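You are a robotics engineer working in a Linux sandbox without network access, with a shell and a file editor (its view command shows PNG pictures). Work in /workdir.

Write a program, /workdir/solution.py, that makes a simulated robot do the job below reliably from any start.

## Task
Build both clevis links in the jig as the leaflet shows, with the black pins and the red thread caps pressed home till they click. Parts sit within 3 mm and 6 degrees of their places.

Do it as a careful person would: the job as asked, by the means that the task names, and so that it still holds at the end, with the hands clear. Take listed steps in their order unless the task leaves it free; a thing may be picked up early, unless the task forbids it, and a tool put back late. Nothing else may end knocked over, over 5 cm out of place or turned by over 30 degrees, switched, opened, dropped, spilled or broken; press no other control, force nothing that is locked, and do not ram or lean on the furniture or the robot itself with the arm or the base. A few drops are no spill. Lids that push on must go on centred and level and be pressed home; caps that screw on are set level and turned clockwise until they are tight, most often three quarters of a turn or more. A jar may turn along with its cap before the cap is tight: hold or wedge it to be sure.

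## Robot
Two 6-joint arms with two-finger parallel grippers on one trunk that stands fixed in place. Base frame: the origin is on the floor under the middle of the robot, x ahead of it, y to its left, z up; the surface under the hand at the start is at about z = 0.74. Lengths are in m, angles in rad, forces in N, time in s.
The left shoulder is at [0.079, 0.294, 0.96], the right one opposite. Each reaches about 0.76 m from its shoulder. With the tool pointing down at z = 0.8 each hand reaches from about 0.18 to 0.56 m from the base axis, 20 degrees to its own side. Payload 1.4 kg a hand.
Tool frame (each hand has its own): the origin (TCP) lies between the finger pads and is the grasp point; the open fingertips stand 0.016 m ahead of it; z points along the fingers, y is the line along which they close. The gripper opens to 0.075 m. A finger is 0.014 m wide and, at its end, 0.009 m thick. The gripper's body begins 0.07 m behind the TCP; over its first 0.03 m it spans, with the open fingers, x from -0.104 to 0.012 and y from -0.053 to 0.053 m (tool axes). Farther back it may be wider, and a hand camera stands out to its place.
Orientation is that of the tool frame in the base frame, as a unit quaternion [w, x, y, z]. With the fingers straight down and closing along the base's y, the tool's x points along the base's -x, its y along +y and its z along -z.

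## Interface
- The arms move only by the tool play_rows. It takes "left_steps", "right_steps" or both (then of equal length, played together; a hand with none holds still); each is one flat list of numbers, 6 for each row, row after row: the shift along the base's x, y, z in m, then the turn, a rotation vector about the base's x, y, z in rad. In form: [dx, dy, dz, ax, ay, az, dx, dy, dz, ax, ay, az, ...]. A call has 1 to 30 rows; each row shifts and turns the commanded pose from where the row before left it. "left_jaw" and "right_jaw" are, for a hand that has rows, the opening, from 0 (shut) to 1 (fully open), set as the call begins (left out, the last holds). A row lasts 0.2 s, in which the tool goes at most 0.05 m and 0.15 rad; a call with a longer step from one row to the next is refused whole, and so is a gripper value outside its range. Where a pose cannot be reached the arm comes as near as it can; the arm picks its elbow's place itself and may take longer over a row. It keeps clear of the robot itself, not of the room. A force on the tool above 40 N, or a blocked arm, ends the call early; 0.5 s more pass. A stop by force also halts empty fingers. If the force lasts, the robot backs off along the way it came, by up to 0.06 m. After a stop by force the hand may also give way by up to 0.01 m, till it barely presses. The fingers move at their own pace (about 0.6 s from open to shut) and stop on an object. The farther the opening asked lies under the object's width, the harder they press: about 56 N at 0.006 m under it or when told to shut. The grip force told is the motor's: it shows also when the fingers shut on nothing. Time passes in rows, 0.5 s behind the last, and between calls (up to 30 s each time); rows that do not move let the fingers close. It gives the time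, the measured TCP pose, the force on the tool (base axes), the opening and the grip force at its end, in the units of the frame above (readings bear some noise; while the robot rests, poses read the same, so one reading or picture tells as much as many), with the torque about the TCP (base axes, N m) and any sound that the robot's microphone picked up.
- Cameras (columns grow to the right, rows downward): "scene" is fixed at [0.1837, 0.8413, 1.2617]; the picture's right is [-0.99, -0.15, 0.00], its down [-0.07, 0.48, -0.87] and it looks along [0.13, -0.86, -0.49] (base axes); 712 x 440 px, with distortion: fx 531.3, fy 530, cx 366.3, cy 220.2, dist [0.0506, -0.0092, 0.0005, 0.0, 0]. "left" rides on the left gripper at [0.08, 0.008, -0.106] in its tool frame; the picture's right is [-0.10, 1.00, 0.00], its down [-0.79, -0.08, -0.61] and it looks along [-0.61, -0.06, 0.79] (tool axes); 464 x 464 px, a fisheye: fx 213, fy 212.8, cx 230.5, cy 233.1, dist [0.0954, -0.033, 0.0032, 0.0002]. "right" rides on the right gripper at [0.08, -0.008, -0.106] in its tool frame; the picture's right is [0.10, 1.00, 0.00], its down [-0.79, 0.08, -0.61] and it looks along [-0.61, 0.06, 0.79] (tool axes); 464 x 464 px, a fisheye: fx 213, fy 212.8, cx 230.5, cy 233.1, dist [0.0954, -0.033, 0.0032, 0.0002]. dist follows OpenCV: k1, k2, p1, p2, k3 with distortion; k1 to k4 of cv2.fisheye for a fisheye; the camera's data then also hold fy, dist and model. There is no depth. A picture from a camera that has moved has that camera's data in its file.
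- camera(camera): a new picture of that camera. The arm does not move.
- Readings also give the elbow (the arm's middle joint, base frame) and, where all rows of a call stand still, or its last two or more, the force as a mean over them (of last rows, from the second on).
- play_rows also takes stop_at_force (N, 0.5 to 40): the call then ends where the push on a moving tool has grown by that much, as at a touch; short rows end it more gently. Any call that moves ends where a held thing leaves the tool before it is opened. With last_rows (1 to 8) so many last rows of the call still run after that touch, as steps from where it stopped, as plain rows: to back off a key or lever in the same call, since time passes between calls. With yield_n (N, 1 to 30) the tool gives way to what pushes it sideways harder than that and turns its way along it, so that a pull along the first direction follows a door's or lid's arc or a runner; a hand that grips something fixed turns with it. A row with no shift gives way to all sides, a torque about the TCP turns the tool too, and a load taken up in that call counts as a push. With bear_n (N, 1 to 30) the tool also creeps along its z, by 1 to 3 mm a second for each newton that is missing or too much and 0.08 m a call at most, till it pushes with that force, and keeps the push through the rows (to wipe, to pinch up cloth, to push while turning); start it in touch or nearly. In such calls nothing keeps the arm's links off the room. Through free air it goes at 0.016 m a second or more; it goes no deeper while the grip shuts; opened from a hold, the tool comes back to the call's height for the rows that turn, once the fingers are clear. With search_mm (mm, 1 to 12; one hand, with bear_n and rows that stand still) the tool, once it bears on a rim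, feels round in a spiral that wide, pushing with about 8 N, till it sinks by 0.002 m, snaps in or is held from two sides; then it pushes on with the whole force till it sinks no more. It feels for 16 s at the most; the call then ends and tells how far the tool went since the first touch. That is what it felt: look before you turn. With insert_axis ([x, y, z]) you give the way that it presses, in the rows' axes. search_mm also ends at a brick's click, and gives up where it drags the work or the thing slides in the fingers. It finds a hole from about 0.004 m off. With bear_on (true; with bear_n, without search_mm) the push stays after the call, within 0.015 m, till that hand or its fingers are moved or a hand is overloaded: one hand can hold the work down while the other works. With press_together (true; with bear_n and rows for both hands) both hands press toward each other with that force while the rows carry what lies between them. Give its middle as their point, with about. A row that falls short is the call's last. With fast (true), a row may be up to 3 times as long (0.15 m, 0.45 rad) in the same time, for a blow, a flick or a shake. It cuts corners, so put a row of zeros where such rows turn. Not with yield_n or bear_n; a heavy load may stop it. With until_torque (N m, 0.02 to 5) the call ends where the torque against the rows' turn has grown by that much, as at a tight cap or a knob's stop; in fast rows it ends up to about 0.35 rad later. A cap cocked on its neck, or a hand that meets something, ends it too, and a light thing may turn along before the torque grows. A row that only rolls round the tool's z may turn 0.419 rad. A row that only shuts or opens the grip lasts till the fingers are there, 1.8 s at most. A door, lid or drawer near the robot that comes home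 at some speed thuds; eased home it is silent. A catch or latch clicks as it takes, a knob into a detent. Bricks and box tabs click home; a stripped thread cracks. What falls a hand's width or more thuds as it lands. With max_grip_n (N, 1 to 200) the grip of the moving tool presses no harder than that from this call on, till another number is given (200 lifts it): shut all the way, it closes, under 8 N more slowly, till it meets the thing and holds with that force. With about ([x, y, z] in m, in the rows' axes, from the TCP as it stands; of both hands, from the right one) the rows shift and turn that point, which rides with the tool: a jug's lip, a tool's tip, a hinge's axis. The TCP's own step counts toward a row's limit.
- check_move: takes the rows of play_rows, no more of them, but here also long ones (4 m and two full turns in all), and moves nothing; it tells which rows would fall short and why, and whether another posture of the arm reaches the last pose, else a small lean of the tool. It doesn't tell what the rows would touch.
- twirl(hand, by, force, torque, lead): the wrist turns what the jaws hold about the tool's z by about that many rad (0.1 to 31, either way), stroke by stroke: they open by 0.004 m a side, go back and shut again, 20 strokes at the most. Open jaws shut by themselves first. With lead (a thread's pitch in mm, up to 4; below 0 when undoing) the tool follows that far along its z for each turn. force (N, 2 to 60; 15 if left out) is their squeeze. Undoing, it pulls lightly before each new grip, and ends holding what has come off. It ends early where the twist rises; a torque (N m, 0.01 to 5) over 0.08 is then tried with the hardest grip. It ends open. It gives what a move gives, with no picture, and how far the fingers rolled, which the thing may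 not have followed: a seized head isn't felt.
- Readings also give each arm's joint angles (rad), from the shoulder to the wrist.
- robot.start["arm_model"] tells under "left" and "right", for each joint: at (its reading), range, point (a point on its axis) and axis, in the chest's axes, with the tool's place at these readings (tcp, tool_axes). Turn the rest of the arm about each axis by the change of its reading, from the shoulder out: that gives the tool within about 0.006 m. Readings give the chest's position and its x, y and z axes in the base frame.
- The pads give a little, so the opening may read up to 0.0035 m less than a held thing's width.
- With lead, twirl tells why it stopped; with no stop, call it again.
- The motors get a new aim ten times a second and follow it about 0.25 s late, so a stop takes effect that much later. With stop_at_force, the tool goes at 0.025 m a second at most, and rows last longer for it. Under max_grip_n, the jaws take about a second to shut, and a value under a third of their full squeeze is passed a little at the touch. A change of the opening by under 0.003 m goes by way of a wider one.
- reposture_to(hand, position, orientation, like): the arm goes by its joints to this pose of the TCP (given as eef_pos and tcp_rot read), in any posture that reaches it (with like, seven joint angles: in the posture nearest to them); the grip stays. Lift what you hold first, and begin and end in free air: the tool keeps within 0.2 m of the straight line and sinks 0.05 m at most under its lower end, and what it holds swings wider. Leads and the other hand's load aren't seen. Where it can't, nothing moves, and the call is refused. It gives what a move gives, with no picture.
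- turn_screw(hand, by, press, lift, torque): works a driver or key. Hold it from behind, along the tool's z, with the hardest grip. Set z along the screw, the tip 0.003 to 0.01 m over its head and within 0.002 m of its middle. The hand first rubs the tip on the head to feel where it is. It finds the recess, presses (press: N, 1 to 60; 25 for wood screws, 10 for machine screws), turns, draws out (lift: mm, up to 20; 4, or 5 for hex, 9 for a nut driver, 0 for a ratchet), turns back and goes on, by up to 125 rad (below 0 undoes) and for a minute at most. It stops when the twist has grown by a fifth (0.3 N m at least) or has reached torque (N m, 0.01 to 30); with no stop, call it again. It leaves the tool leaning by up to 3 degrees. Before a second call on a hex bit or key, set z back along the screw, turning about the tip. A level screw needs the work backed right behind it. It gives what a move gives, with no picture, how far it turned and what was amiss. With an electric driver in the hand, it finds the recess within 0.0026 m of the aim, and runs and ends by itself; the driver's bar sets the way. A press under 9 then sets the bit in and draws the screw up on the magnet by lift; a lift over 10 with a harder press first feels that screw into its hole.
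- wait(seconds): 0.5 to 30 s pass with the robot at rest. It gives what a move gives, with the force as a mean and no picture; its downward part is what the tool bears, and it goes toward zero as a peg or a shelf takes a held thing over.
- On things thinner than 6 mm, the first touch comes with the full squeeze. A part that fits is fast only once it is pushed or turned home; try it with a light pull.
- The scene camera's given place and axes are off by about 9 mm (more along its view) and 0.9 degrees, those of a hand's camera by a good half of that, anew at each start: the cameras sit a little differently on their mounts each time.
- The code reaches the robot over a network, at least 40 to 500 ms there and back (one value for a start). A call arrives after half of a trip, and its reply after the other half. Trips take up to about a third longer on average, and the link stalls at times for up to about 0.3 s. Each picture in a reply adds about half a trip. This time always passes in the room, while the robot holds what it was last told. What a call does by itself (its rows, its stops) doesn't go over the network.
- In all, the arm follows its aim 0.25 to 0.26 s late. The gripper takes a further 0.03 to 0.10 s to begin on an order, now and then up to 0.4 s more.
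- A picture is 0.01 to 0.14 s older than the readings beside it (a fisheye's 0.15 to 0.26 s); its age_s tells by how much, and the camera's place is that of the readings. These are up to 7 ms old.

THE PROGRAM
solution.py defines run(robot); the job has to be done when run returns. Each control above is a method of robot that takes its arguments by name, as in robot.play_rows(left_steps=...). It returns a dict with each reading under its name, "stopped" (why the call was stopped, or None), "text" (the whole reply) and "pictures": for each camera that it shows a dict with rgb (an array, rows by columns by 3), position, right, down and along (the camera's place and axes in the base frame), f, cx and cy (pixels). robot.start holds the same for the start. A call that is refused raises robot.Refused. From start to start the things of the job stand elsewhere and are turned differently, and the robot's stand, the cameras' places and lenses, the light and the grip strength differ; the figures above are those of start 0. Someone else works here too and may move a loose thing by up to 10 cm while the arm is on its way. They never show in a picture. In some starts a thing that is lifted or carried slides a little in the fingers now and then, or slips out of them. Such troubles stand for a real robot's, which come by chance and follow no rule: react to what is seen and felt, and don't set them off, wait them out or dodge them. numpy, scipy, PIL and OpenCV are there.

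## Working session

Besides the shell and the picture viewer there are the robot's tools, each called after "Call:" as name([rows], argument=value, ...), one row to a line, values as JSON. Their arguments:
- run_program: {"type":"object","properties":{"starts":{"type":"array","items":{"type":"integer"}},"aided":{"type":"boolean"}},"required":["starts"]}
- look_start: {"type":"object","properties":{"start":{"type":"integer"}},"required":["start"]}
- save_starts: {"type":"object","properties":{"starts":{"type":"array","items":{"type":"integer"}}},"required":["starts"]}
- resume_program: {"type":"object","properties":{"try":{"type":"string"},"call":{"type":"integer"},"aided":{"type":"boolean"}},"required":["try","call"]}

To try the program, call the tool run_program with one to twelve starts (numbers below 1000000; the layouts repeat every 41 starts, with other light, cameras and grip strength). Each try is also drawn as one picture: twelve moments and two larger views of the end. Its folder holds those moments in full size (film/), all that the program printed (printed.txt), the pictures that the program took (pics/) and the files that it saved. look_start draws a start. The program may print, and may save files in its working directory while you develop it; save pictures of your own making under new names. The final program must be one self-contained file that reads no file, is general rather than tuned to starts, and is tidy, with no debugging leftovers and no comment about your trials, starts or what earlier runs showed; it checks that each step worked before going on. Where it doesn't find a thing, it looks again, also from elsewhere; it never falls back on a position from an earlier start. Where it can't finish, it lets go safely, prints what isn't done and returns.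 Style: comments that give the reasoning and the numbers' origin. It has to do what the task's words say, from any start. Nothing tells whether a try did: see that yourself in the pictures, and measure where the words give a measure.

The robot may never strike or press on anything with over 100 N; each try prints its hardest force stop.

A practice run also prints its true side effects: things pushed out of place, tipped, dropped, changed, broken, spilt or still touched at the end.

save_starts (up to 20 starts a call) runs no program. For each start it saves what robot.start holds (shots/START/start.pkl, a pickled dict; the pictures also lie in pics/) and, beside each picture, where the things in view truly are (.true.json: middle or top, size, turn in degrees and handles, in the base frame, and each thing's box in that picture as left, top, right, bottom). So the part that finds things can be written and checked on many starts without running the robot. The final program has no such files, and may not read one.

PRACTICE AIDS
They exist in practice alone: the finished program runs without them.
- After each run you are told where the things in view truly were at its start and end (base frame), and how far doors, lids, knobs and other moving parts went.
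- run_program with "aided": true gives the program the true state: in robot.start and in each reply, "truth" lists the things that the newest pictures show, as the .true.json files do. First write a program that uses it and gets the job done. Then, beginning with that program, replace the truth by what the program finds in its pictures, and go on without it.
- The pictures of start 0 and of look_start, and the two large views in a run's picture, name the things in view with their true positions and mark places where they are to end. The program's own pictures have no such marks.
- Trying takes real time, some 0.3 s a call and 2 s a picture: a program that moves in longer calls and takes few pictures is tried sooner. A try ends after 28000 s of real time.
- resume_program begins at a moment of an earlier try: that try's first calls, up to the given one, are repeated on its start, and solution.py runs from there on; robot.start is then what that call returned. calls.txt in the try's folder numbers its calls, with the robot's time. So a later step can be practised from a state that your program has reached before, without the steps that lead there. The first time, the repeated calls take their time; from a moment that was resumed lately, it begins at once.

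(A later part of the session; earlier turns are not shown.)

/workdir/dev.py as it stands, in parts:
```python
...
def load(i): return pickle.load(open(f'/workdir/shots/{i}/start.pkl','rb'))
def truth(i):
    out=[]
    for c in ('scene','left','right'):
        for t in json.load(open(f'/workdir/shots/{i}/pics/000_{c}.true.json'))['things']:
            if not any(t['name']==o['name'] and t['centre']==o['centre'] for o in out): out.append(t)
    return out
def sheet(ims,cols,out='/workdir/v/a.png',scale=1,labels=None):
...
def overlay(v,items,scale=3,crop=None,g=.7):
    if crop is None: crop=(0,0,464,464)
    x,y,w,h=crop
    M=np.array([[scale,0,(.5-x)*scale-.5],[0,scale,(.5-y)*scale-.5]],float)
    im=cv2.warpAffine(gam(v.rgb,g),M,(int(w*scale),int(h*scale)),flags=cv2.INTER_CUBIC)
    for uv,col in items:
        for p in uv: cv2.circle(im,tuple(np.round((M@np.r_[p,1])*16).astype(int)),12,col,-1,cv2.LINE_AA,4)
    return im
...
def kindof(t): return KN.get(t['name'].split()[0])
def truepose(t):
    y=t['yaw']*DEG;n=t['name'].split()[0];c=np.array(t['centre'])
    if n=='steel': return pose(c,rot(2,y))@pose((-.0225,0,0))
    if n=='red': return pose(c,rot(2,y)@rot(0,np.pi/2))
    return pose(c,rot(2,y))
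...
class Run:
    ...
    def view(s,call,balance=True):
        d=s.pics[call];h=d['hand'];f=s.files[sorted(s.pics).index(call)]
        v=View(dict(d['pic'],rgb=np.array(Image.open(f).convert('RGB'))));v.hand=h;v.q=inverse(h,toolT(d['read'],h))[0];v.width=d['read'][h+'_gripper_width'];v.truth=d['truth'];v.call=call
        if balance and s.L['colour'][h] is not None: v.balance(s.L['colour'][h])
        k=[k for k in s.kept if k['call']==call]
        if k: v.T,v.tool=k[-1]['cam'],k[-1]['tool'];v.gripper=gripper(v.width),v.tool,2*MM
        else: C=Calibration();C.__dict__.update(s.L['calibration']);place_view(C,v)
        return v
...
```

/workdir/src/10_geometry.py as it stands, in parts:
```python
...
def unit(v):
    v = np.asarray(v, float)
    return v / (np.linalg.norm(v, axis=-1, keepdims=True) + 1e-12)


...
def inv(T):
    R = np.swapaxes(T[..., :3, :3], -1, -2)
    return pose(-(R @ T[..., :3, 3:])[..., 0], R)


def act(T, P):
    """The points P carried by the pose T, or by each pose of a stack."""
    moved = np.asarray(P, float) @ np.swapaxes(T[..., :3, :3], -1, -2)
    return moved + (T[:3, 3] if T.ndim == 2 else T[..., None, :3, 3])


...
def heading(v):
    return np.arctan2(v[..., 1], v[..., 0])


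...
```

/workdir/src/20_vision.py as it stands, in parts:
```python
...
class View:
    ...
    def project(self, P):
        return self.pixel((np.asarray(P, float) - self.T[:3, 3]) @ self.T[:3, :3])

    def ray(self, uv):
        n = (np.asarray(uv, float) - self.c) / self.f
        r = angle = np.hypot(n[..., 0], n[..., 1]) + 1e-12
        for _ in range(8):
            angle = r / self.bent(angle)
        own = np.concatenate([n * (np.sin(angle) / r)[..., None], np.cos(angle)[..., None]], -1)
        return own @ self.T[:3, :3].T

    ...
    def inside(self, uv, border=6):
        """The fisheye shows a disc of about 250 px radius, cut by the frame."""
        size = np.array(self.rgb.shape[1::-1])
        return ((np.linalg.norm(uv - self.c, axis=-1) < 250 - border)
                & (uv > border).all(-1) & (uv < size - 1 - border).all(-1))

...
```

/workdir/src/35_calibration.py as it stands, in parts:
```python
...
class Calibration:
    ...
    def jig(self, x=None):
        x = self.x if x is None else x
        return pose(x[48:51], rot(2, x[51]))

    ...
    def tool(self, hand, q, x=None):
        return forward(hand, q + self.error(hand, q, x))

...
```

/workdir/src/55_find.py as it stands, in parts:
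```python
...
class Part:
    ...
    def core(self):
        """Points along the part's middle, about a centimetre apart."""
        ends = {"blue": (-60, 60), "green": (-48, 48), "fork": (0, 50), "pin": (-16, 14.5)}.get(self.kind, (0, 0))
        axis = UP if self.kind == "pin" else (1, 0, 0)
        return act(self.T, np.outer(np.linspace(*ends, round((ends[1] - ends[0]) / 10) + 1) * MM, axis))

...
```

```bash
cd /workdir; cat src/70_skills.py
```

```text
# ---------------------------------------------------------------- handling one part

PAD = np.array([0, 0, 11 * MM])             # where the pads hold, in the tool frame
# How far (mm) a part is from its seat when its leading end meets the peg, the hole or the stud.
MOUTH = {"blue": 9.3, "green": 9.3, "bush": 8.6, "pin": 29.7, "cap": 20.0}
# The chamfers catch a part from about 1.4 mm off, so these tries (mm) cover 3.5 mm round the aim.
TRIES = [(0, 0), (0, 0)] + [(r * np.cos(a), r * np.sin(a)) for r, angles in ((1.3, (0, 180, 90, 270)), (2.4, range(0, 360, 60)))
                            for a in np.multiply(angles, DEG)]
TOP = {"blue": 4.5, "green": 4.5, "bush": 5.5, "pin": 21.5, "cap": 11.0}       # the face to press on, along z (mm)


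class Load:
    """A part in a hand; H is its pose in the tool frame."""

    def __init__(self, part, H):
        self.part, self.shape, self.H, self.prior, self.match = part, part.shape, H, H, 0.0
        # The pads centre it and square it; its height is known from the table that it lay on.
        self.cov = self.scatter((1.3, 0.3, 1.0), (1, 1.2, 1.5 if part.kind in NESTS else 1))

    def scatter(self, shift, turn):
        """A covariance from deviations along the tool's axes."""
        G = inv(self.H)
        return spread(shift, turn, G[:3, :3], act(G, PAD))

    def refit(self, view):
        """Measure how the part lies in the fingers. Its distance from the camera hardly shows, so the
        fit starts from how it was gripped, unless the picture clearly says that it has slid since."""
        screens, wide = [(gripper(view.width + 2 * MM), view.tool, 0)], self.scatter((3, 0.5, 3), (3, 7, 3))
        found = fit(view, self.shape, view.tool @ self.prior, self.cov, screens, 500)
        say("held", fmt(step_between(self.H, inv(view.tool) @ found.T)), "m%.2f s%.2f l%d" % (found.match, found.support, found.length))  #dbg
        if found.match < max(self.match - 0.15, 0.5):
            slid = fit(view, self.shape, view.tool @ self.H, wide, screens, 3000)
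            say("SLID?", fmt(step_between(self.H, inv(view.tool) @ slid.T)), "m%.2f>%.2f s%.2f>%.2f" % (found.match, slid.match, found.support, slid.support))  #dbg
            if slid.match + slid.support > found.match + found.support + 0.25:
                found, self.prior = slid, inv(view.tool) @ slid.T
        if found.match > 0.45:
            self.H, self.match = inv(view.tool) @ found.T, found.match
        keep(view, self.shape, view.tool @ self.H, "held", screens)  #dbg
        return found.match > 0.45

    def shift(self, by):
        """Take the part to lie farther by this vector (tool axes) than the pictures had it."""
        self.H, self.prior = pose(by) @ self.H, pose(by) @ self.prior
        self.cov = self.cov * 0.5 + self.scatter(0.2, 0.7)

    def points(self):
        return act(self.H, np.vstack(self.shape.corners)[::3])


def base_of(seat):
    """The seat of the part that this one goes into or onto."""
    kind, nest, end = seat
    return {"bush": (nest, nest, 0), "pin": ("fork", nest, end), "cap": ("fork", nest, end)}.get(kind)


class Worker:
    """One arm making one move."""

    def __init__(self, arm, world, move):
        self.arm, self.world, self.move, self.part, self.kind = arm, world, move, move.part, move.part.kind
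        self.seat = move.place.seat
        self.load = self.picked_at = self.turn = self.view = self.jig = self.target = None

    # ---- picking up and putting down

    def approach(self):
        """Go up to the part and look at it; False if it no longer lies as the plan had it."""
        arm, world, move, part = self.arm, self.world, self.move, self.part
        planned = part.T
        arm.travel(planned @ move.G @ HOVER, world.room(), move.width + SPARE)
        view = arm.look()
        world.notice([view], around(part.middle(), 0.05))
        keep(view, part.shape, part.T, "hover")  #dbg
        say("hover", fmt(step_between(planned, part.T)), part.seen_in is view)  #dbg
        if part.seen_in is not view or part not in world.loose:
            return False
        cost = pose_costs(world.calibration, world.room(part), arm.hand, raised(part.T @ move.G, 2 * MM)[None],
                          np.array([move.width + SPARE]))
        return np.isfinite(cost[0])

    def pick(self):
        arm, move = self.arm, self.move
        T = self.part.T @ move.G
        arm.line(T @ pose((0, 0, -0.028)), T @ pose((0, 0, -0.02)), T, step=0.011)
        arm.settle(T)
        # Shutting, the pads move the part only along their own y and square it to themselves.
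        missed = untwist(inv(arm.pose()) @ T) * (1, 0, 1, 0, 1, 0)
        arm.grip(0)
        say("width", arm.width / MM, move.width / MM, fmt(missed))  #dbg
        if not -4 * MM < arm.width - move.width < 2 * MM:
            raise Trouble(f"the fingers did not get the {self.kind}")
        self.load, self.picked_at = Load(self.part, twist(missed) @ inv(move.G)), arm.pose()
        self.world.loose.remove(self.part)
        arm.line(raised(arm.pose(), 0.022), step=0.012)
        if not self.load.refit(arm.look()):
            raise Trouble(f"the {self.kind} does not lie in the fingers as it should")

    def holding(self):
        return self.load is not None and self.arm.width > 5 * MM

    def carry(self):
        """Take the part to the start of its way in, turned as suits the hand best."""
        room, way = self.world.room(), self.move.place.way
        cost, turn = grip_costs(self.world.calibration, room, self.arm.hand, self.kind, way,
                                Grips([(inv(self.load.H), self.move.width, 0)]), False)
        say("carry", cost, turn)  #dbg
        self.turn, self.target = TURNS[self.kind][turn[0] if np.isfinite(cost[0]) else self.move.turn], None
        self.arm.travel(self.tool_for(way[0]), room, load=self.load.points())

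    def let_go(self):
        self.arm.grip(self.move.width + SPARE)
        self.load = None
        self.arm.line(raised(self.arm.pose(), 0.02), step=0.01)

    def set_down(self, T):
        """Lower the part until it rests, and leave it there; T is the tool's pose for that."""
        self.arm.line(raised(T, 4 * MM), raised(T, -2 * MM), step=0.004, learn=0)
        self.arm.relax()
        self.part.T = self.arm.pose() @ self.load.H
        self.let_go()
        self.world.loose.append(self.part)

    def put_down(self):
        self.carry()
        self.load.refit(self.arm.look())
        self.set_down(self.tool_for(self.move.place.way[-1]))
        self.part.T = self.move.place.way[-1] @ self.turn

    def put_back(self):
        """After a failure: draw the part out the way it went in, and lay it where it came from."""
        if self.target is not None:
            out = inv(self.move.place.way[-1]) @ self.move.place.way[-2]
            self.arm.line(self.tool_for(self.target @ out), step=0.005, learn=0)
        self.arm.travel(raised(self.picked_at, 0.02), self.world.room(), load=self.load.points())
        self.set_down(self.picked_at)

    # ---- fitting a part; self.target is its seat as the last picture had it

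    def tool_for(self, T, shift=(0, 0, 0)):
        """The tool's pose that puts the part at T, shifted by so many mm in that frame."""
        return T @ pose(np.multiply(shift, MM)) @ self.turn @ inv(self.load.H)

    def offset(self):
        """Where the part is, in mm from its seat."""
        return (inv(self.target) @ self.arm.pose() @ self.load.H)[:3, 3] / MM

    def sight(self, learn=False):
        """Look at the part and its seat together."""
        world, view, base = self.world, self.arm.look(), base_of(self.seat)
        jig = world.calibration.jig()
        screens = {seat: (part.shape, jig @ part.T, 1.5 * MM) for seat, part in world.seated.items()}
        if self.load:
            if not self.holding():
                raise Trouble(f"the {self.kind} has slipped out")
            self.load.refit(view)
        screens[self.seat] = self.part.shape, view.tool @ self.load.H if self.load else jig @ seat_pose(*self.seat), 1.5 * MM
        found = sight_jig(world.calibration, view, screens.values(), learn)
        say("jig m%.2f l%d" % (found.match, found.length), fmt(step_between(world.calibration.jig(), found.T)), np.sqrt(np.diag(found.cov)[:3]) / MM)  #dbg
        self.view, self.jig = view, world.calibration.jig() if view.jig is None else view.jig
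        keep(view, JIG, self.jig, "jig", screens.values())  #dbg
        self.target = self.jig @ seat_pose(*self.seat)
        if base:
            # A bar has about a degree of play on its pegs; a fork slides between its rails until it is pinned.
            part, slides = world.seated[base], self.kind == "pin" and self.load is not None
            play = spread((1.2 if slides else 0.4, 0.5, 0.2), (0.2, 0.2, 0.8))
            others = [view.gripper] + [screen for seat, screen in screens.items() if seat != base]
            found = fit(view, part.shape, self.jig @ seat_pose(*base), play, others, 500)
            say("base m%.2f l%d" % (found.match, found.length), fmt(untwist(inv(self.jig @ seat_pose(*base)) @ found.T)))  #dbg
            keep(view, part.shape, found.T, "base", others)  #dbg
            if found.match > 0.5 and found.length > 80:
                part.T = inv(self.jig) @ found.T
            self.target = self.jig @ part.T @ inv(seat_pose(*base)) @ seat_pose(*self.seat)

    def line_up(self, shift, tolerance):
        """Bring the part to its seat, shifted so, till a picture shows it there within the tolerances (mm)."""
        for _ in range(4):
            self.arm.line(self.tool_for(self.target, shift), step=0.006, learn=0.3)
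            self.sight()
            say("line_up", self.offset() - shift, fmt(step_between(self.tool_for(self.target, shift), self.arm.pose()))[3:])  #dbg
            if np.linalg.norm((self.offset() - shift) / tolerance) < 1:
                break

    def advance(self, shift):
        """Move slowly where the part may touch: the soft arm pushes with under 1 N for each mm held back."""
        self.arm.line(self.tool_for(self.target, shift), step=0.0025, learn=0)
        say("advance", np.array(shift), self.offset(), self.arm.heard)  #dbg
        return self.offset()

    def enter(self):
        """Get the part's leading end onto the pegs or the stud, or into the hole."""
        mouth = MOUTH[self.kind]
        for x, y in TRIES:
            self.line_up((x, y, mouth + 3.5), (0.9, 0.9, 4))
            depth = mouth - self.advance((x, y, mouth - 8))[2]
            if depth > (2.5 if self.kind == "bush" else 4):
                return
            self.sight()
            # It stands on the rim, whose height is known: that tells how far from the camera it truly is.
            ray = unit(self.load.H[:3, 3] - self.world.calibration.mount(self.arm.hand)[:3, 3])
            along = ray @ self.view.tool[:3, :3].T @ self.target[:3, 2]
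            farther = np.clip((mouth - 0.5 - self.offset()[2]) * along / (along ** 2 + 0.25), -2, 2)
            say("BLOCKED", self.offset(), farther)  #dbg
            self.load.shift(ray * farther * MM)
            self.advance(self.offset() * (1, 1, 0) + (0, 0, mouth + 3.5))
        raise Trouble(f"the {self.kind} does not go in")

    def clicked(self):
        """The catch snaps as it takes, and pops if it is pulled out again."""
        heard = self.arm.heard
        return max(heard.rfind("snap"), heard.rfind("click")) > heard.rfind("pop")

    def push_on(self, T, point, forces):
        """Press toward the seat with growing force, until a click."""
        for force in forces:
            if not self.clicked():
                self.arm.press(T, -self.target[:3, 2] * force, point)
                say("press", force, fmt(step_between(T, self.arm.pose())), self.arm.heard)  #dbg
        self.arm.relax()

    def poke(self, forces):
        """Press on the part's top with the fingertips, for when the fingers that held it were in the way."""
        arm, tip = self.arm, np.array([0.5, 0, 16]) * MM
        R, top = arm.pose()[:3, :3], act(self.target, (0, 0, TOP[self.kind] * MM))
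        on, back = pose(top - R @ tip, R), pose(self.target[:3, 2] * 0.014)
        arm.line(raised(back @ on, 0.02 * (self.kind == "cap")))
        arm.grip(0.006)
        arm.line(back @ on, step=0.008)
        arm.settle(back @ on)
        arm.line(on, step=0.004, learn=0)
        self.push_on(on, tip, forces)
        arm.line(back @ on, raised(back @ on, 0.015), step=0.008, learn=0)
        arm.grip(self.move.width + SPARE)

    def inspect(self):
        """How far the part that was let go lies from its seat, in mm along the seat's axes; None if it is not there."""
        self.sight()
        free = spread((3, 0.6, 0.3), (0.3, 0.3, 1)) if self.kind == "fork" else spread((0.4, 0.4, 2.5), 1.5)
        others = [(part.shape, raised(self.jig @ part.T, -2 * MM), 0) for part in self.world.seated.values()]
        found = fit(self.view, self.part.shape, self.target, free, [self.view.gripper] + others)
        say("SEATED m%.2f l%d" % (found.match, found.length), fmt(untwist(inv(self.target) @ found.T)))  #dbg
        keep(self.view, self.part.shape, found.T, "seated", others)  #dbg
        if found.match > 0.5:
            return (inv(self.target) @ found.T)[:3, 3] / MM

    def drop_in(self):
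        """A bar or a bush: the fingertips meet the work first, and it falls the last bit."""
        self.enter()
        self.push_on(self.tool_for(self.target), self.load.H[:3, 3], (2,))
        self.let_go()
        off = self.inspect()
        if off is not None and off[2] > 1.8:
            self.poke((6,))
            off = self.inspect()
        return off is not None and off[2] < 1.8

    def snap_in(self):
        """A pin or a cap. About 5 N make it click; over 12 N sideways would bend the wrist too far."""
        self.enter()
        for goal, _ in product((12, 2), range(3)):
            at = self.offset()[2]
            if at > goal + 3 and not self.clicked():
                self.advance((0, 0, max(goal, at - 14)))
        if self.offset()[2] > 9:
            raise Trouble(f"the {self.kind} sticks")
        self.push_on(self.tool_for(self.target), self.load.H[:3, 3], (5, 8, 11))
        self.let_go()
        for _ in range(3):
            if not self.clicked() and self.inspect() is not None:
                self.poke((5, 8, 11) if self.kind == "cap" else (6, 12, 20))
        self.inspect()  #dbg
        return self.clicked()

    def slide_in(self):
        """A fork is set on the plate outside its rails, which then guide its round nose."""
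        self.line_up((38, 0, 2), (4, 1.5, 3))
        for lift in (0, 1, -1.5, 2, 0, -1):
            self.line_up((30, 0, lift), (4, 1.2, 1.2))
            self.advance((12, 0, lift))
            self.sight()
            # The saddle's end stops it just past its place.
            self.advance((-5, 0, lift))
            self.sight()
            say("slid to", self.offset())  #dbg
            if self.offset()[0] < 1.2:
                break
            self.advance((32, 0, lift))
        else:
            raise Trouble("the fork does not slide on")
        self.arm.relax()
        self.let_go()
        off = self.inspect()
        return off is None or abs(off[0]) < 2.5

    def fit_in(self):
        self.carry()
        self.sight(learn=True)
        self.arm.heard = ""
        if {"fork": self.slide_in, "pin": self.snap_in, "cap": self.snap_in}.get(self.kind, self.drop_in)():
            self.part.T = seat_pose(*self.seat)
            self.world.seated[self.seat] = self.part
        else:
            raise Trouble(f"the {self.kind} is not home")
```

```bash
cd /workdir; cat src/80_job.py exp/rec.py exp/e10.py dev.py build.sh lg
```

```text
# ---------------------------------------------------------------- the whole job

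ORDER = ("blue", "green", "bush", "fork", "pin", "cap")         # the leaflet's steps
NAMES = {"blue": "bar", "green": "bar", "bush": "bush", "fork": "fork", "pin": "lock pin", "cap": "thread cap"}
SEARCH_POINTS = [(x, y, TABLE) for y in (-0.38, -0.22, -0.07, 0.07, 0.22, 0.38) for x in (0.27, 0.44, 0.62)]


def seats_of(kind):
    return [(kind, kind, 0)] if kind in NESTS else [(kind, nest, end) for nest in NESTS for end in (1, -1)]


def step_before(seat):
    kind, nest, end = seat
    return None if kind in NESTS else (nest, nest, 0) if kind == "bush" else (ORDER[ORDER.index(kind) - 1], nest, end)


class Job:
    def __init__(self, robot):
        self.robot, self.calibration = robot, Calibration()
        self.arms = {hand: Arm(robot, hand, self.calibration) for hand in HANDS}
        self.world, self.active = None, None

    def room(self):
        if self.world:
            return self.world.room()
        # Until the table has been seen, the hands keep high over it and away from its far end and sides.
        walls = np.zeros(MAP_SIZE, np.float32)
        walls[470:] = walls[:, :200] = walls[:, -200:] = 2
        return Room([(Shape().piece(box((100, 700), (-600, 600), (740, 800))), np.eye(4))], walls)

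    def park(self):
        self.arms[self.active].travel(own_side(self.active, *PARKING), self.room())

    def use(self, hand):
        """The hands cannot come within 0.2 m of each other, so one waits aside while the other works."""
        if self.active != hand:
            self.park()
        self.active = hand
        return self.arms[hand]

    def look_round(self):
        views = []
        # The hand that starts nearer the middle goes first; the other is already nearer its parking place.
        order = sorted(HANDS, key=lambda hand: abs(self.arms[hand].read[1, 3]))
        self.active = order[1]
        for hand in order:
            arm, own = self.use(hand), []
            for *place, opening in SURVEY:
                arm.travel(own_side(hand, *place), self.room(), opening)
                own.append(arm.look())
            arm.table_colour = table_colour(own)
            for view in own:
                view.balance(arm.table_colour)
            views += own
        if not calibrate(self.calibration, views):
            raise Trouble("the jig was not found")
        self.world = World(self.calibration, views)
        self.world.notice(views)
        say("found", [part.kind for part in self.world.loose])  #dbg

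    def look_at(self, point, yaw):
        """Notice what lies round a point of the table, from 0.2 m off and about along yaw."""
        options = [(turn, tilt, back) for turn in np.arange(-90, 91, 15) * DEG for tilt in np.arange(-20, 51, 10) * DEG
                   for back in (0.09, 0.13)]
        T = np.array([pose(point, tool_axes(turn, tilt)) @ pose((0.02, 0, -back)) for turn, tilt, back in options])
        room = self.room()
        costs = {hand: pose_costs(self.calibration, room, hand, T, np.full(len(T), 0.02)) + 0.8 * (hand != self.active)
                 + [abs(turn - yaw) + 2 * abs(tilt + 0.1) + 5 * back for turn, tilt, back in options]
                 + np.where(room.gap(room.wide, fingers(T, 0.02)) > 0.015, 0, np.inf) for hand in HANDS}
        hand = min(HANDS, key=lambda hand: costs[hand].min())
        if np.isfinite(costs[hand].min()):
            arm = self.use(hand)
            arm.travel(T[costs[hand].argmin()], room, 0.02)
            self.world.notice([arm.look()], around(point, 0.14))
            say("look_at", np.array(point), hand, [part.kind for part in self.world.loose])  #dbg

    def search(self, kind, wanted, last_seen):
        """Look for missing parts: first where one was last, then all over the table, from two sides."""
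        rack = [] if self.world.rack is None else [self.world.rack[:3, 3]]
        spots = [(last_seen, yaw) for yaw in (0, 1, -1) if last_seen is not None]
        for point, yaw in spots + [(point, yaw) for yaw in (-0.3, 0.9) for point in rack + SEARCH_POINTS]:
            if len(self.world.parts(kind)) >= wanted:
                break
            self.look_at(np.r_[point[:2], TABLE], yaw)

    def recover(self, worker):
        """Get the hand empty and clear, and find the part again."""
        arm, part, world = worker.arm, worker.part, self.world
        if worker.load:
            arm.relax()
        if worker.holding():
            worker.put_back()
        else:
            worker.load = None
            arm.grip(max(arm.width + 0.004, worker.move.width + SPARE))
            arm.line(arm.aloft(arm.pose(), arm.pose()[2, 3] + 0.03), step=0.015)
        where = part.middle() if part in world.loose else arm.pose()[:3, 3]
        if part in world.loose:
            world.loose.remove(part)
        count = len(world.parts(part.kind))
        known = world.parts(part.kind)
        self.search(part.kind, count + 1, where)
        for other in world.parts(part.kind):
            if other not in known:
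                other.failures = part.failures + 1

    def step(self, kind, seats):
        """One move of one part; False if there is none to make."""
        move = Planner(self.world, kind).choose(self.world.parts(kind), seats, self.active)
        if move is None:
            return False
        say("MOVE", move.goal.seat, move.hand, "cost %.1f" % move.cost, move.part.T[:3, 3], ypr(move.part.T @ move.G), "direct" if move.place.seat else "via %s" % move.place.way[-1][:3, 3])  #dbg
        worker = Worker(self.use(move.hand), self.world, move)
        try:
            if not worker.approach():
                say("REPLAN")  #dbg
                if move.part.seen_in is not worker.arm.seen:
                    self.recover(worker)
                move.part.failures += 0.3
            else:
                worker.pick()
                worker.fit_in() if move.place.seat else worker.put_down()
        except Trouble as trouble:
            say("TROUBLE", trouble)  #dbg
            self.recover(worker)
        return True

    def build(self):
        for kind in ORDER:
            searched = False
            for _ in range(4 * len(seats_of(kind)) + 6):
                seats = [seat for seat in seats_of(kind) if seat not in self.world.seated
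                         and step_before(seat) in (None, *self.world.seated)]
                if not seats:
                    break
                if not (self.world.parts(kind) and self.step(kind, seats)):
                    if searched:
                        break
                    searched = True
                    self.search(kind, len(self.world.parts(kind)) + 1, None)

    def undone(self):
        seated = self.world.seated if self.world else {}
        return [seat for kind in ORDER for seat in seats_of(kind) if seat not in seated]
import pickle,time,traceback
np.set_printoptions(precision=2,suppress=True,linewidth=200)
def fmt(x): return np.r_[x[:3]*1000,np.degrees(x[3:])]
def ypr(T):
    R=T[:3,:3];y=R[:,1];yaw=np.arctan2(-y[0],y[1]);M=rot(2,-yaw)@R;roll=np.arctan2(M[2,1],M[1,1]);M=rot(0,-roll)@M
    return '%d/%d/%d'%tuple(np.round(np.degrees([yaw,roll,np.arctan2(M[0,2],-M[2,2])])))
REC=[None];LOG=[];KEPT=[]
def say(*a):
    r=REC[0];line='%4d %4.0f '%(r.calls,r.last.get('time',0))+' '.join(('%.2f'%x if isinstance(x,float) else ' '.join(str(x).split())) for x in a)
    with open('log.txt','a') as f: f.write(line+'\n')
def keep(view,shape,T,tag,screens=()):
    name=[k for k,s in dict(SHAPES,jig=JIG,rack=RACK).items() if s is shape][0]
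    KEPT.append(dict(call=REC[0].pics[-1]['call'],tag=tag,name=name,T=T,cam=view.T,tool=view.tool,uv=Outline(view,shape,T,[view.gripper,*screens]).uv.astype(np.float32)))
class Rec:
    def __init__(s,r): s.r=r;s.start=r.start;s.pics=[];s.tag='';s.last=r.start;s.calls=0;s.Refused=r.Refused;s.texts=[];REC[0]=s;s.keys=set(r.start)
    def play_rows(s,**k):
        s.calls+=1;s.last=r=s.r.play_rows(**k);s.texts.append((s.calls,s.tag,k,r['text']))
        extra=[l for l in r['text'].split('\n') if not l.startswith(('time','left_','right_','chest','left joints','right joints','stops so far'))]
        if extra: say('   TEXT',extra)
        return r
    def check_move(s,**k): s.calls+=1;return s.r.check_move(**k)
    def camera(s,camera):
        s.calls+=1;r=s.r.camera(camera=camera);p=dict(r['pictures'][camera]);p.pop('rgb')
        s.pics.append(dict(call=s.calls,pic=p,hand=camera,tag=s.tag,truth=r.get('truth'),read={k:v for k,v in s.last.items() if k not in('pictures','truth','text')}));return r
def dump(job=None):
    r=REC[0];pickle.dump(dict(pics=r.pics,texts=r.texts,kept=KEPT,truth=r.start.get('truth'),calibration=job and job.calibration.__dict__,colour=job and {h:a.table_colour for h,a in job.arms.items()}),open('log.pkl','wb'))
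def run(robot):
    robot=Rec(robot);job=Job(robot);t0=time.time()
    try:
        job.look_round()
        job.build()
        job.park()
    except Exception as e: say(traceback.format_exc()[-900:]);print(repr(e)[:200])
    say('UNDONE',job.undone())
    dump(job);print('undone',len(job.undone()),'wall %.0f'%(time.time()-t0))
import json,pickle,glob,sys,os,time
for _f in sorted(glob.glob('/workdir/src/[1-8]*.py')): exec(compile(open(_f).read(),_f,'exec'))
np.set_printoptions(precision=2,suppress=True,linewidth=170)
def load(i): return pickle.load(open(f'/workdir/shots/{i}/start.pkl','rb'))
def truth(i):
    out=[]
    for c in ('scene','left','right'):
        for t in json.load(open(f'/workdir/shots/{i}/pics/000_{c}.true.json'))['things']:
            if not any(t['name']==o['name'] and t['centre']==o['centre'] for o in out): out.append(t)
    return out
def sheet(ims,cols,out='/workdir/v/a.png',scale=1,labels=None):
    ims=[np.clip(i,0,255).astype(np.uint8) for i in ims]
    ims=[np.dstack([i]*3) if i.ndim==2 else i for i in ims]
    ims=[cv2.resize(i,None,fx=scale,fy=scale,interpolation=cv2.INTER_CUBIC if scale>1 else cv2.INTER_AREA) if scale!=1 else i.copy() for i in ims]
    H=max(i.shape[0] for i in ims);W=max(i.shape[1] for i in ims)
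    ims=[cv2.copyMakeBorder(i,0,H-i.shape[0],0,W-i.shape[1],cv2.BORDER_CONSTANT) for i in ims]
    if labels is not None:
        for i,l in zip(ims,labels): cv2.putText(i,str(l),(3,14),0,.45,(0,0,0),3);cv2.putText(i,str(l),(3,14),0,.45,(255,255,0),1)
    while len(ims)%cols: ims.append(np.zeros_like(ims[0]))
    cv2.imwrite(out,np.vstack([np.hstack(ims[i:i+cols]) for i in range(0,len(ims),cols)])[:,:,::-1])
def rundir(n): return glob.glob(f'/workdir/runs/{n:03d}_*')[0]
def runlog(n): return pickle.load(open(rundir(n)+'/log.pkl','rb'))
def gam(im,g=.7): return (255*(np.clip(im,0,255)/255.)**g).astype(np.uint8)
def overlay(v,items,scale=3,crop=None,g=.7):
    if crop is None: crop=(0,0,464,464)
    x,y,w,h=crop
    M=np.array([[scale,0,(.5-x)*scale-.5],[0,scale,(.5-y)*scale-.5]],float)
    im=cv2.warpAffine(gam(v.rgb,g),M,(int(w*scale),int(h*scale)),flags=cv2.INTER_CUBIC)
    for uv,col in items:
        for p in uv: cv2.circle(im,tuple(np.round((M@np.r_[p,1])*16).astype(int)),12,col,-1,cv2.LINE_AA,4)
    return im
def show(v,shape,T,size=300,screens=(),pad=1.4,col=(255,0,255),extra=()):
    uv=Outline(v,shape,T,screens).uv
    if len(uv)==0: uv=v.project(T[:3,3])[None]
    c=(uv.min(0)+uv.max(0))/2;w=max(np.ptp(uv,axis=0).max()*pad,30)
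    return overlay(v,[(uv,col)]+list(extra),size/w,(c[0]-w/2,c[1]-w/2,w,w))
def q2R(q): return Rotation.from_quat([q[1],q[2],q[3],q[0]]).as_matrix()
def toolT(d,h): return pose(d[h+'_eef_pos'],q2R(d[h+'_tcp_rot']))
def fmt(x): return np.r_[x[:3]*1000,np.degrees(x[3:])]
def pics(n,start):
    L=pickle.load(open(glob.glob(f'/workdir/runs/{n:03d}_start{start}')[0]+'/log.pkl','rb'));V=[]
    for d in L['pics']:
        v=View(d['pic']);v.hand=h=d['hand'];v.tag=d['tag'];v.q=inverse(h,toolT(d['read'],h))[0];v.width=d['read'][h+'_gripper_width'];v.truth=d['truth'];V.append(v)
    return V,L['truth']
KN=dict(steel='fork',bronze='bush',black='pin',red='cap',blue='blue',green='green')
def kindof(t): return KN.get(t['name'].split()[0])
def truepose(t):
    y=t['yaw']*DEG;n=t['name'].split()[0];c=np.array(t['centre'])
    if n=='steel': return pose(c,rot(2,y))@pose((-.0225,0,0))
    if n=='red': return pose(c,rot(2,y)@rot(0,np.pi/2))
    return pose(c,rot(2,y))
def data(name='data12'):
    D=pickle.load(open(f'/workdir/exp/{name}.pkl','rb'))
    for st,(V,tr,C) in D.items():
        W=[]
        for v in V:
            w=View.__new__(View);w.__dict__.update(v.__dict__);w.rgb=v.rgb.astype(np.float32);w.cache={};place_view(C,w);W.append(w)
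        yield st,W,tr,C
def mosaic(V,W,step=3):
    P=grid(MAP_CORNER[0]+np.arange(0,760,step)*MM,MAP_CORNER[1]+np.arange(0,1280,step)*MM,TABLE);M0=[plain_sight(v) for v in V]
    im=np.dstack([top_view(V,[v.rgb[...,c].copy() for v in V],M0,P) for c in range(3)]);R=W.room()
    im[cv2.Canny((W.walls[::step,::step]>0).astype(np.uint8)*255,50,100)>0]=(255,0,0);im[cv2.Canny((R.near[::step,::step]>.741).astype(np.uint8)*255,50,100)>0]=(255,0,255);return im[::-1,::-1]
def say(*a): pass
def keep(*a): pass
from PIL import Image
class Run:
    def __init__(s,n,st):
        s.dir=f'/workdir/runs/{n:03d}_start{st}';s.L=pickle.load(open(s.dir+'/log.pkl','rb'));s.pics={p['call']:p for p in s.L['pics']};s.kept=s.L['kept']
        s.files=sorted((f for f in glob.glob(s.dir+'/pics/*.png') if not os.path.basename(f).startswith('000_')),key=lambda f:int(os.path.basename(f).split('_')[0]))
    def view(s,call,balance=True):
        d=s.pics[call];h=d['hand'];f=s.files[sorted(s.pics).index(call)]
        v=View(dict(d['pic'],rgb=np.array(Image.open(f).convert('RGB'))));v.hand=h;v.q=inverse(h,toolT(d['read'],h))[0];v.width=d['read'][h+'_gripper_width'];v.truth=d['truth'];v.call=call
        if balance and s.L['colour'][h] is not None: v.balance(s.L['colour'][h])
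        k=[k for k in s.kept if k['call']==call]
        if k: v.T,v.tool=k[-1]['cam'],k[-1]['tool'];v.gripper=gripper(v.width),v.tool,2*MM
        else: C=Calibration();C.__dict__.update(s.L['calibration']);place_view(C,v)
        return v
    def shift(s): return int(os.path.basename(s.files[0]).split('_')[0])-min(s.pics)
    def pic(s,call,size=400,w=120,marks=True,c=None):
        v=s.view(call);col=dict(held=(255,0,255),jig=(0,255,255),base=(255,255,0),seated=(0,255,0),hover=(255,0,255))
        K=[k for k in s.kept if k['call']==call];main=[k for k in K if k['tag'] in('held','seated','hover') and len(k['uv'])]
        if c is None: c=v.project(main[-1]['T'][:3,3]) if main else v.project(act(v.tool,(0,0,.02)))
        im=overlay(v,[(k['uv'],col.get(k['tag'],(255,128,0))) for k in K if marks],size/w,(c[0]-w/2,c[1]-w/2,w,w))
        cv2.putText(im,str(call),(3,14),0,.45,(0,0,0),3);cv2.putText(im,str(call),(3,14),0,.45,(255,255,0),1);return im
def scatter(x,y,xr,yr,cols=None,size=240,step=5):
    im=np.full((size,size,3),255,np.uint8);f=lambda a,b:(int((a+xr)/2/xr*(size-1)),int((yr-b)/2/yr*(size-1)))
    for g in np.arange(-100*step,100*step,step): c=(120,)*3 if g==0 else (220,)*3;cv2.line(im,f(g,-yr),f(g,yr),c);cv2.line(im,f(-xr,g),f(xr,g),c)
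    for i,(a,b) in enumerate(zip(x,y)): cv2.circle(im,f(np.clip(a,-xr,xr),np.clip(b,-yr,yr)),2,(0,0,255) if cols is None else cols[i],-1)
    return cv2.copyMakeBorder(im,1,1,1,1,cv2.BORDER_CONSTANT)
#!/bin/bash
# build.sh exp/eN.py : src + recorder + experiment
cd /workdir; cat src/[1-8]*.py exp/rec.py "$@" > solution.py; python3 -m py_compile solution.py
#!/bin/bash
# lg run start [from to] [pattern to drop]
awk -v a=${3:-0} -v b=${4:-99999} '$1>=a && $1<=b' /workdir/runs/$(printf %03d $1)_start$2/log.txt | grep -v -E "TEXT \['stops so far: [^']*'\]" | grep -v -E "${5:- (held|jig|base|settle|carry|hover|width) }" | cut -c1-${W:-150}
```

View /workdir/v/a.png

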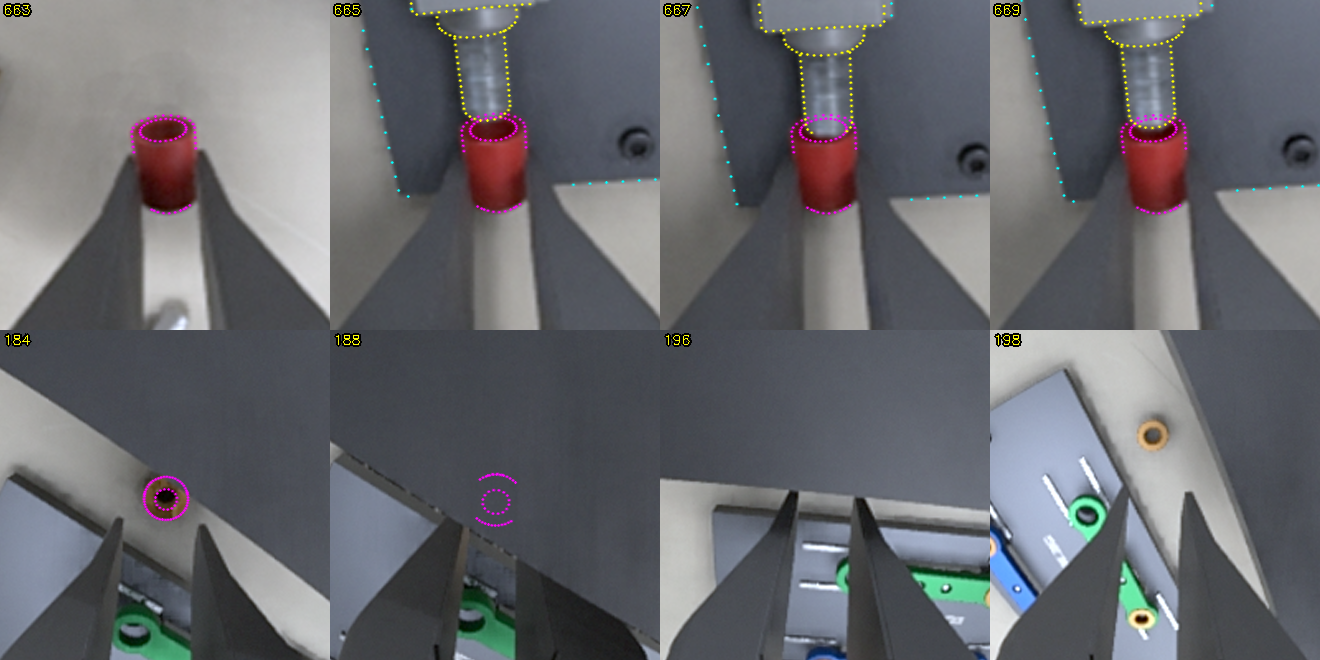

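View /workdir/start0/pics/000_scene.png

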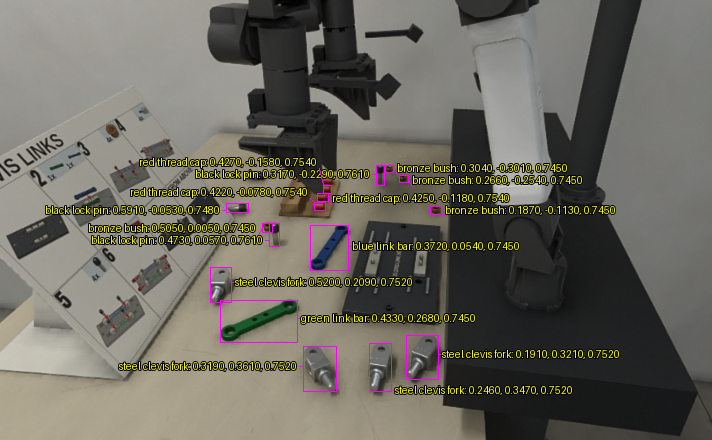

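```bash
cd /workdir; export OMP_NUM_THREADS=1
cat > exp/t30.py <<'E'
exec(open('/workdir/dev.py').read())
R=Run(14,12);ims=[]
calls=[c for c in sorted(R.pics) if 175<c<260]
for c in calls:
    v=R.view(c)
    if v.T[0,3]>0.23: continue
    ys=np.linspace(-.3,.3,120)
    it=[]
    for (x,z),col in (((.16,.86),(255,0,0)),((.16,.80),(0,255,0))):
        P=np.c_[np.full(120,x),ys,np.full(120,z)];uv=v.project(P);it.append((uv[v.inside(uv)],col))
    print(c,v.hand,v.T[:3,3].round(3),v.tool[:3,3].round(3))
    ims.append(overlay(v,it,1,g=.5))
    if len(ims)==6:break
sheet(ims,3)
E
python3 exp/t30.py; ls exp; python3 - <<'E'
import pickle
d=pickle.load(open('/workdir/shots/0/start.pkl','rb'));print([k for k in d])
E
```

```text
184 right [ 0.16 -0.16  0.9 ] [ 0.2  -0.12  0.8 ]
188 right [ 0.15 -0.16  0.89] [ 0.19 -0.13  0.79]
196 right [ 0.13 -0.14  0.94] [ 0.19 -0.13  0.83]
198 right [ 0.17 -0.17  0.98] [ 0.2  -0.12  0.87]
200 right [ 0.18 -0.15  0.91] [ 0.2  -0.12  0.8 ]
Ts.pkl
Ts2.pkl
Ts3.pkl
Ts4.pkl
ba.py
ba2.py
ba3.py
bafin.py
bajig.py
barack.py
base0.py
base1.py
cam.py
data12.pkl
e1.py
e10.py
e11.py
e12.py
e2.py
e3.py
e4.py
e5.py
e6.py
e7.py
e8.py
e9.py
fake.py
kin.py
rec.py
shape.py
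t1.py
t10.py
t11.py
t12.py
t13.py
t14.py
t15.py
t16.py
t17.py
t18.py
t19.py
t2.py
t20.py
t21.py
t22.py
t23.py
t24.py
t25.py
t26.py
t27.py
t28.py
t3.py
t30.py
t4.py
t5.py
t6.py
t7.py
t8.py
t9.py
worlds.pkl
['stopped', 'text', 'time', 'left_eef_pos', 'left_tcp_rot', 'left_force', 'left_moment', 'left_gripper_width', 'left_grasp_force', 'left_joint angles', 'left_elbow', 'right_eef_pos', 'right_tcp_rot', 'right_force', 'right_moment', 'right_gripper_width', 'right_grasp_force', 'right_joint angles', 'right_elbow', 'chest position', 'chest axes', 'pictures', 'arm_model']
```

View /workdir/v/a.png

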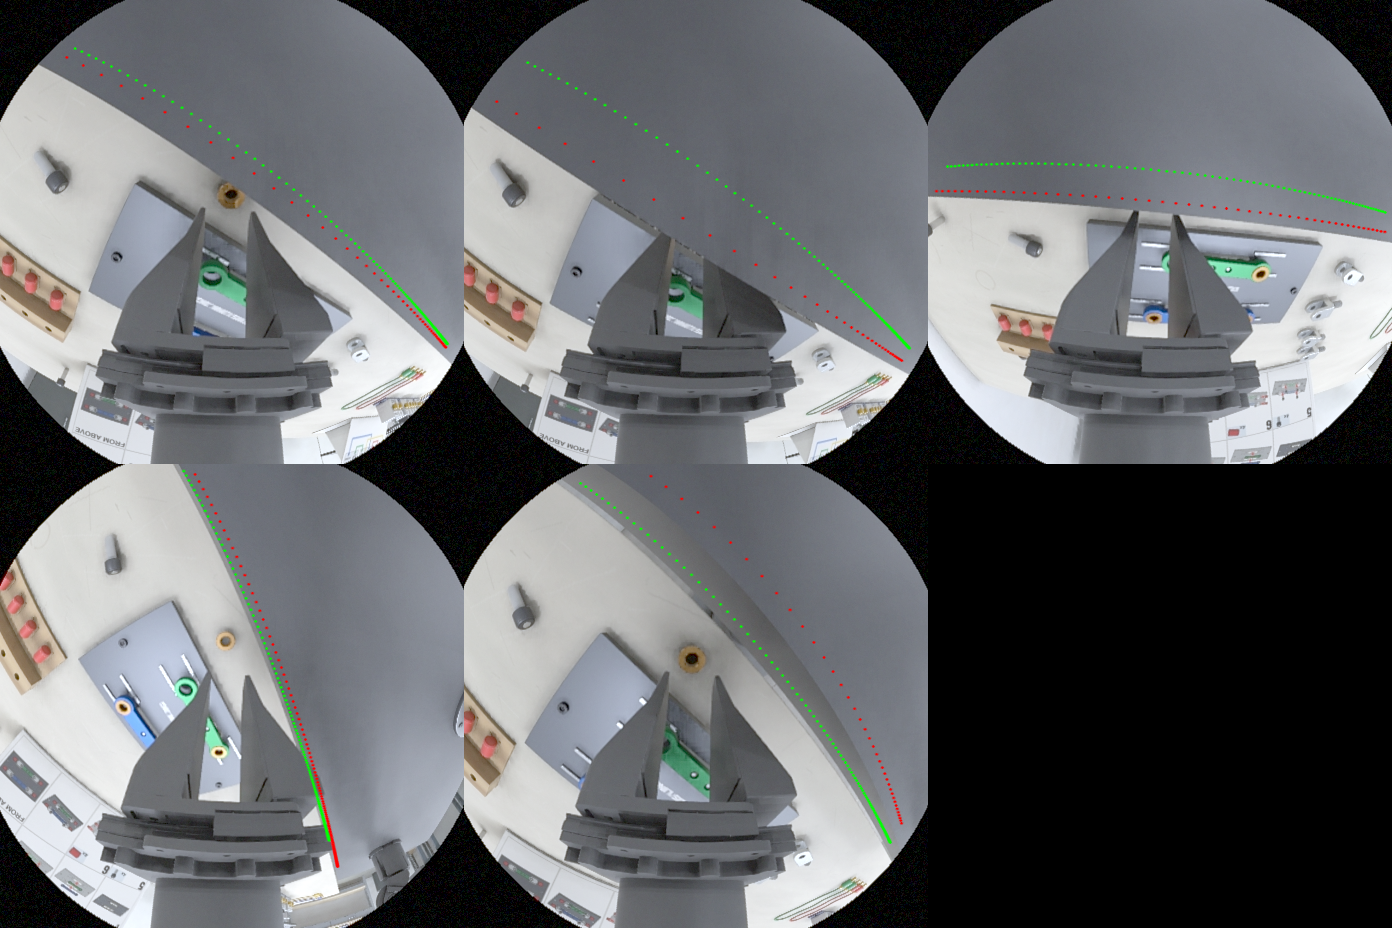

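```bash
cd /workdir; export OMP_NUM_THREADS=1; cat > exp/t31.py <<'E'
exec(open('/workdir/dev.py').read())
R=Run(14,12)
pts={184:[(40,66),(250,187),(400,308)],188:[(6,108),(236,250),(416,365)],196:[(7,197),(222,213),(452,243)]}
A=[];b=[]
for c,P in pts.items():
    v=R.view(c);d=v.ray(np.array(P,float));o=v.T[:3,3]
    print(c,o.round(4),np.degrees(np.arctan2(d[:,0],-d[:,2])))
    for k in d: n=unit([-k[2],k[0]]);A.append(n);b.append(n@o[::2])
x=np.linalg.lstsq(np.array(A),np.array(b),rcond=None)[0];print(x*1000,(np.array(A)@x-b)*1000)
D=pickle.load(open('exp/data12.pkl','rb'))
for st,(V,tr,C) in D.items():
    J=C.jig();out=[]
    for t in truth(st):
        k=kindof(t)
        if k is None: continue
        p=Part(k,truepose(t));P=act(inv(J),p.core())*1000
        d=np.hypot(np.maximum(abs(P[:,0])-70,0),np.maximum(abs(P[:,1])-138,0));i=d.argmin()
        if d[i]<60: out.append('%s(%d,%d)d%d'%(k,P[i,0],P[i,1],d[i]))
    print(st,(J[:3,3]*1000).round(),'%.0f'%np.degrees(heading(J[:3,0])),*out)
E
python3 exp/t31.py
```

```text
184 [ 0.16 -0.16  0.9 ] [11.04  9.07  8.97]
188 [ 0.15 -0.16  0.89] [26.78 26.15 33.27]
196 [ 0.13 -0.13  0.94] [21.62 22.72 24.56]
[161.73 867.17] [-0.97  0.2   0.26  1.67  1.95 -1.17  1.08 -0.34 -2.71]
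3 [393.  46. 752.] -0 blue(112,62)d42 bush(43,-195)d57 cap(108,-175)d53
4 [391.  51. 752.] 0 bush(114,-57)d44 green(124,121)d54 fork(100,171)d44 bush(-100,-175)d47 cap(111,-176)d56
7 [355.  -6. 752.] -1 fork(-103,186)d58 fork(124,106)d54 pin(-51,-180)d42
8 [293.  92. 752.] -2 blue(-80,-145)d13
11 [232.  51. 751.] 1 blue(91,148)d23 bush(-47,-166)d28 fork(31,195)d57 pin(92,25)d22
12 [299. -55. 752.] -0 blue(83,-109)d13 bush(-106,-69)d36 green(100,171)d45 cap(115,-167)d54
14 [239.  49. 751.] 0 blue(113,69)d43 fork(60,189)d51 pin(8,-178)d40
16 [353.  -1. 752.] -0 fork(11,175)d37 fork(107,142)d38 pin(87,8)d17 pin(101,-58)d31
19 [389.  -5. 752.] -1 blue(115,-62)d45 fork(119,154)d51 bush(-75,-166)d28 pin(107,-159)d42
20 [391.  46. 752.] -1
27 [253. 103. 752.] 1 blue(111,8)d41 fork(-50,182)d44 bush(-67,-188)d50 fork(17,195)d57 green(114,-69)d44
28 [354. 150. 752.] 1 blue(104,109)d34 bush(22,-173)d35 pin(-31,-181)d43
```

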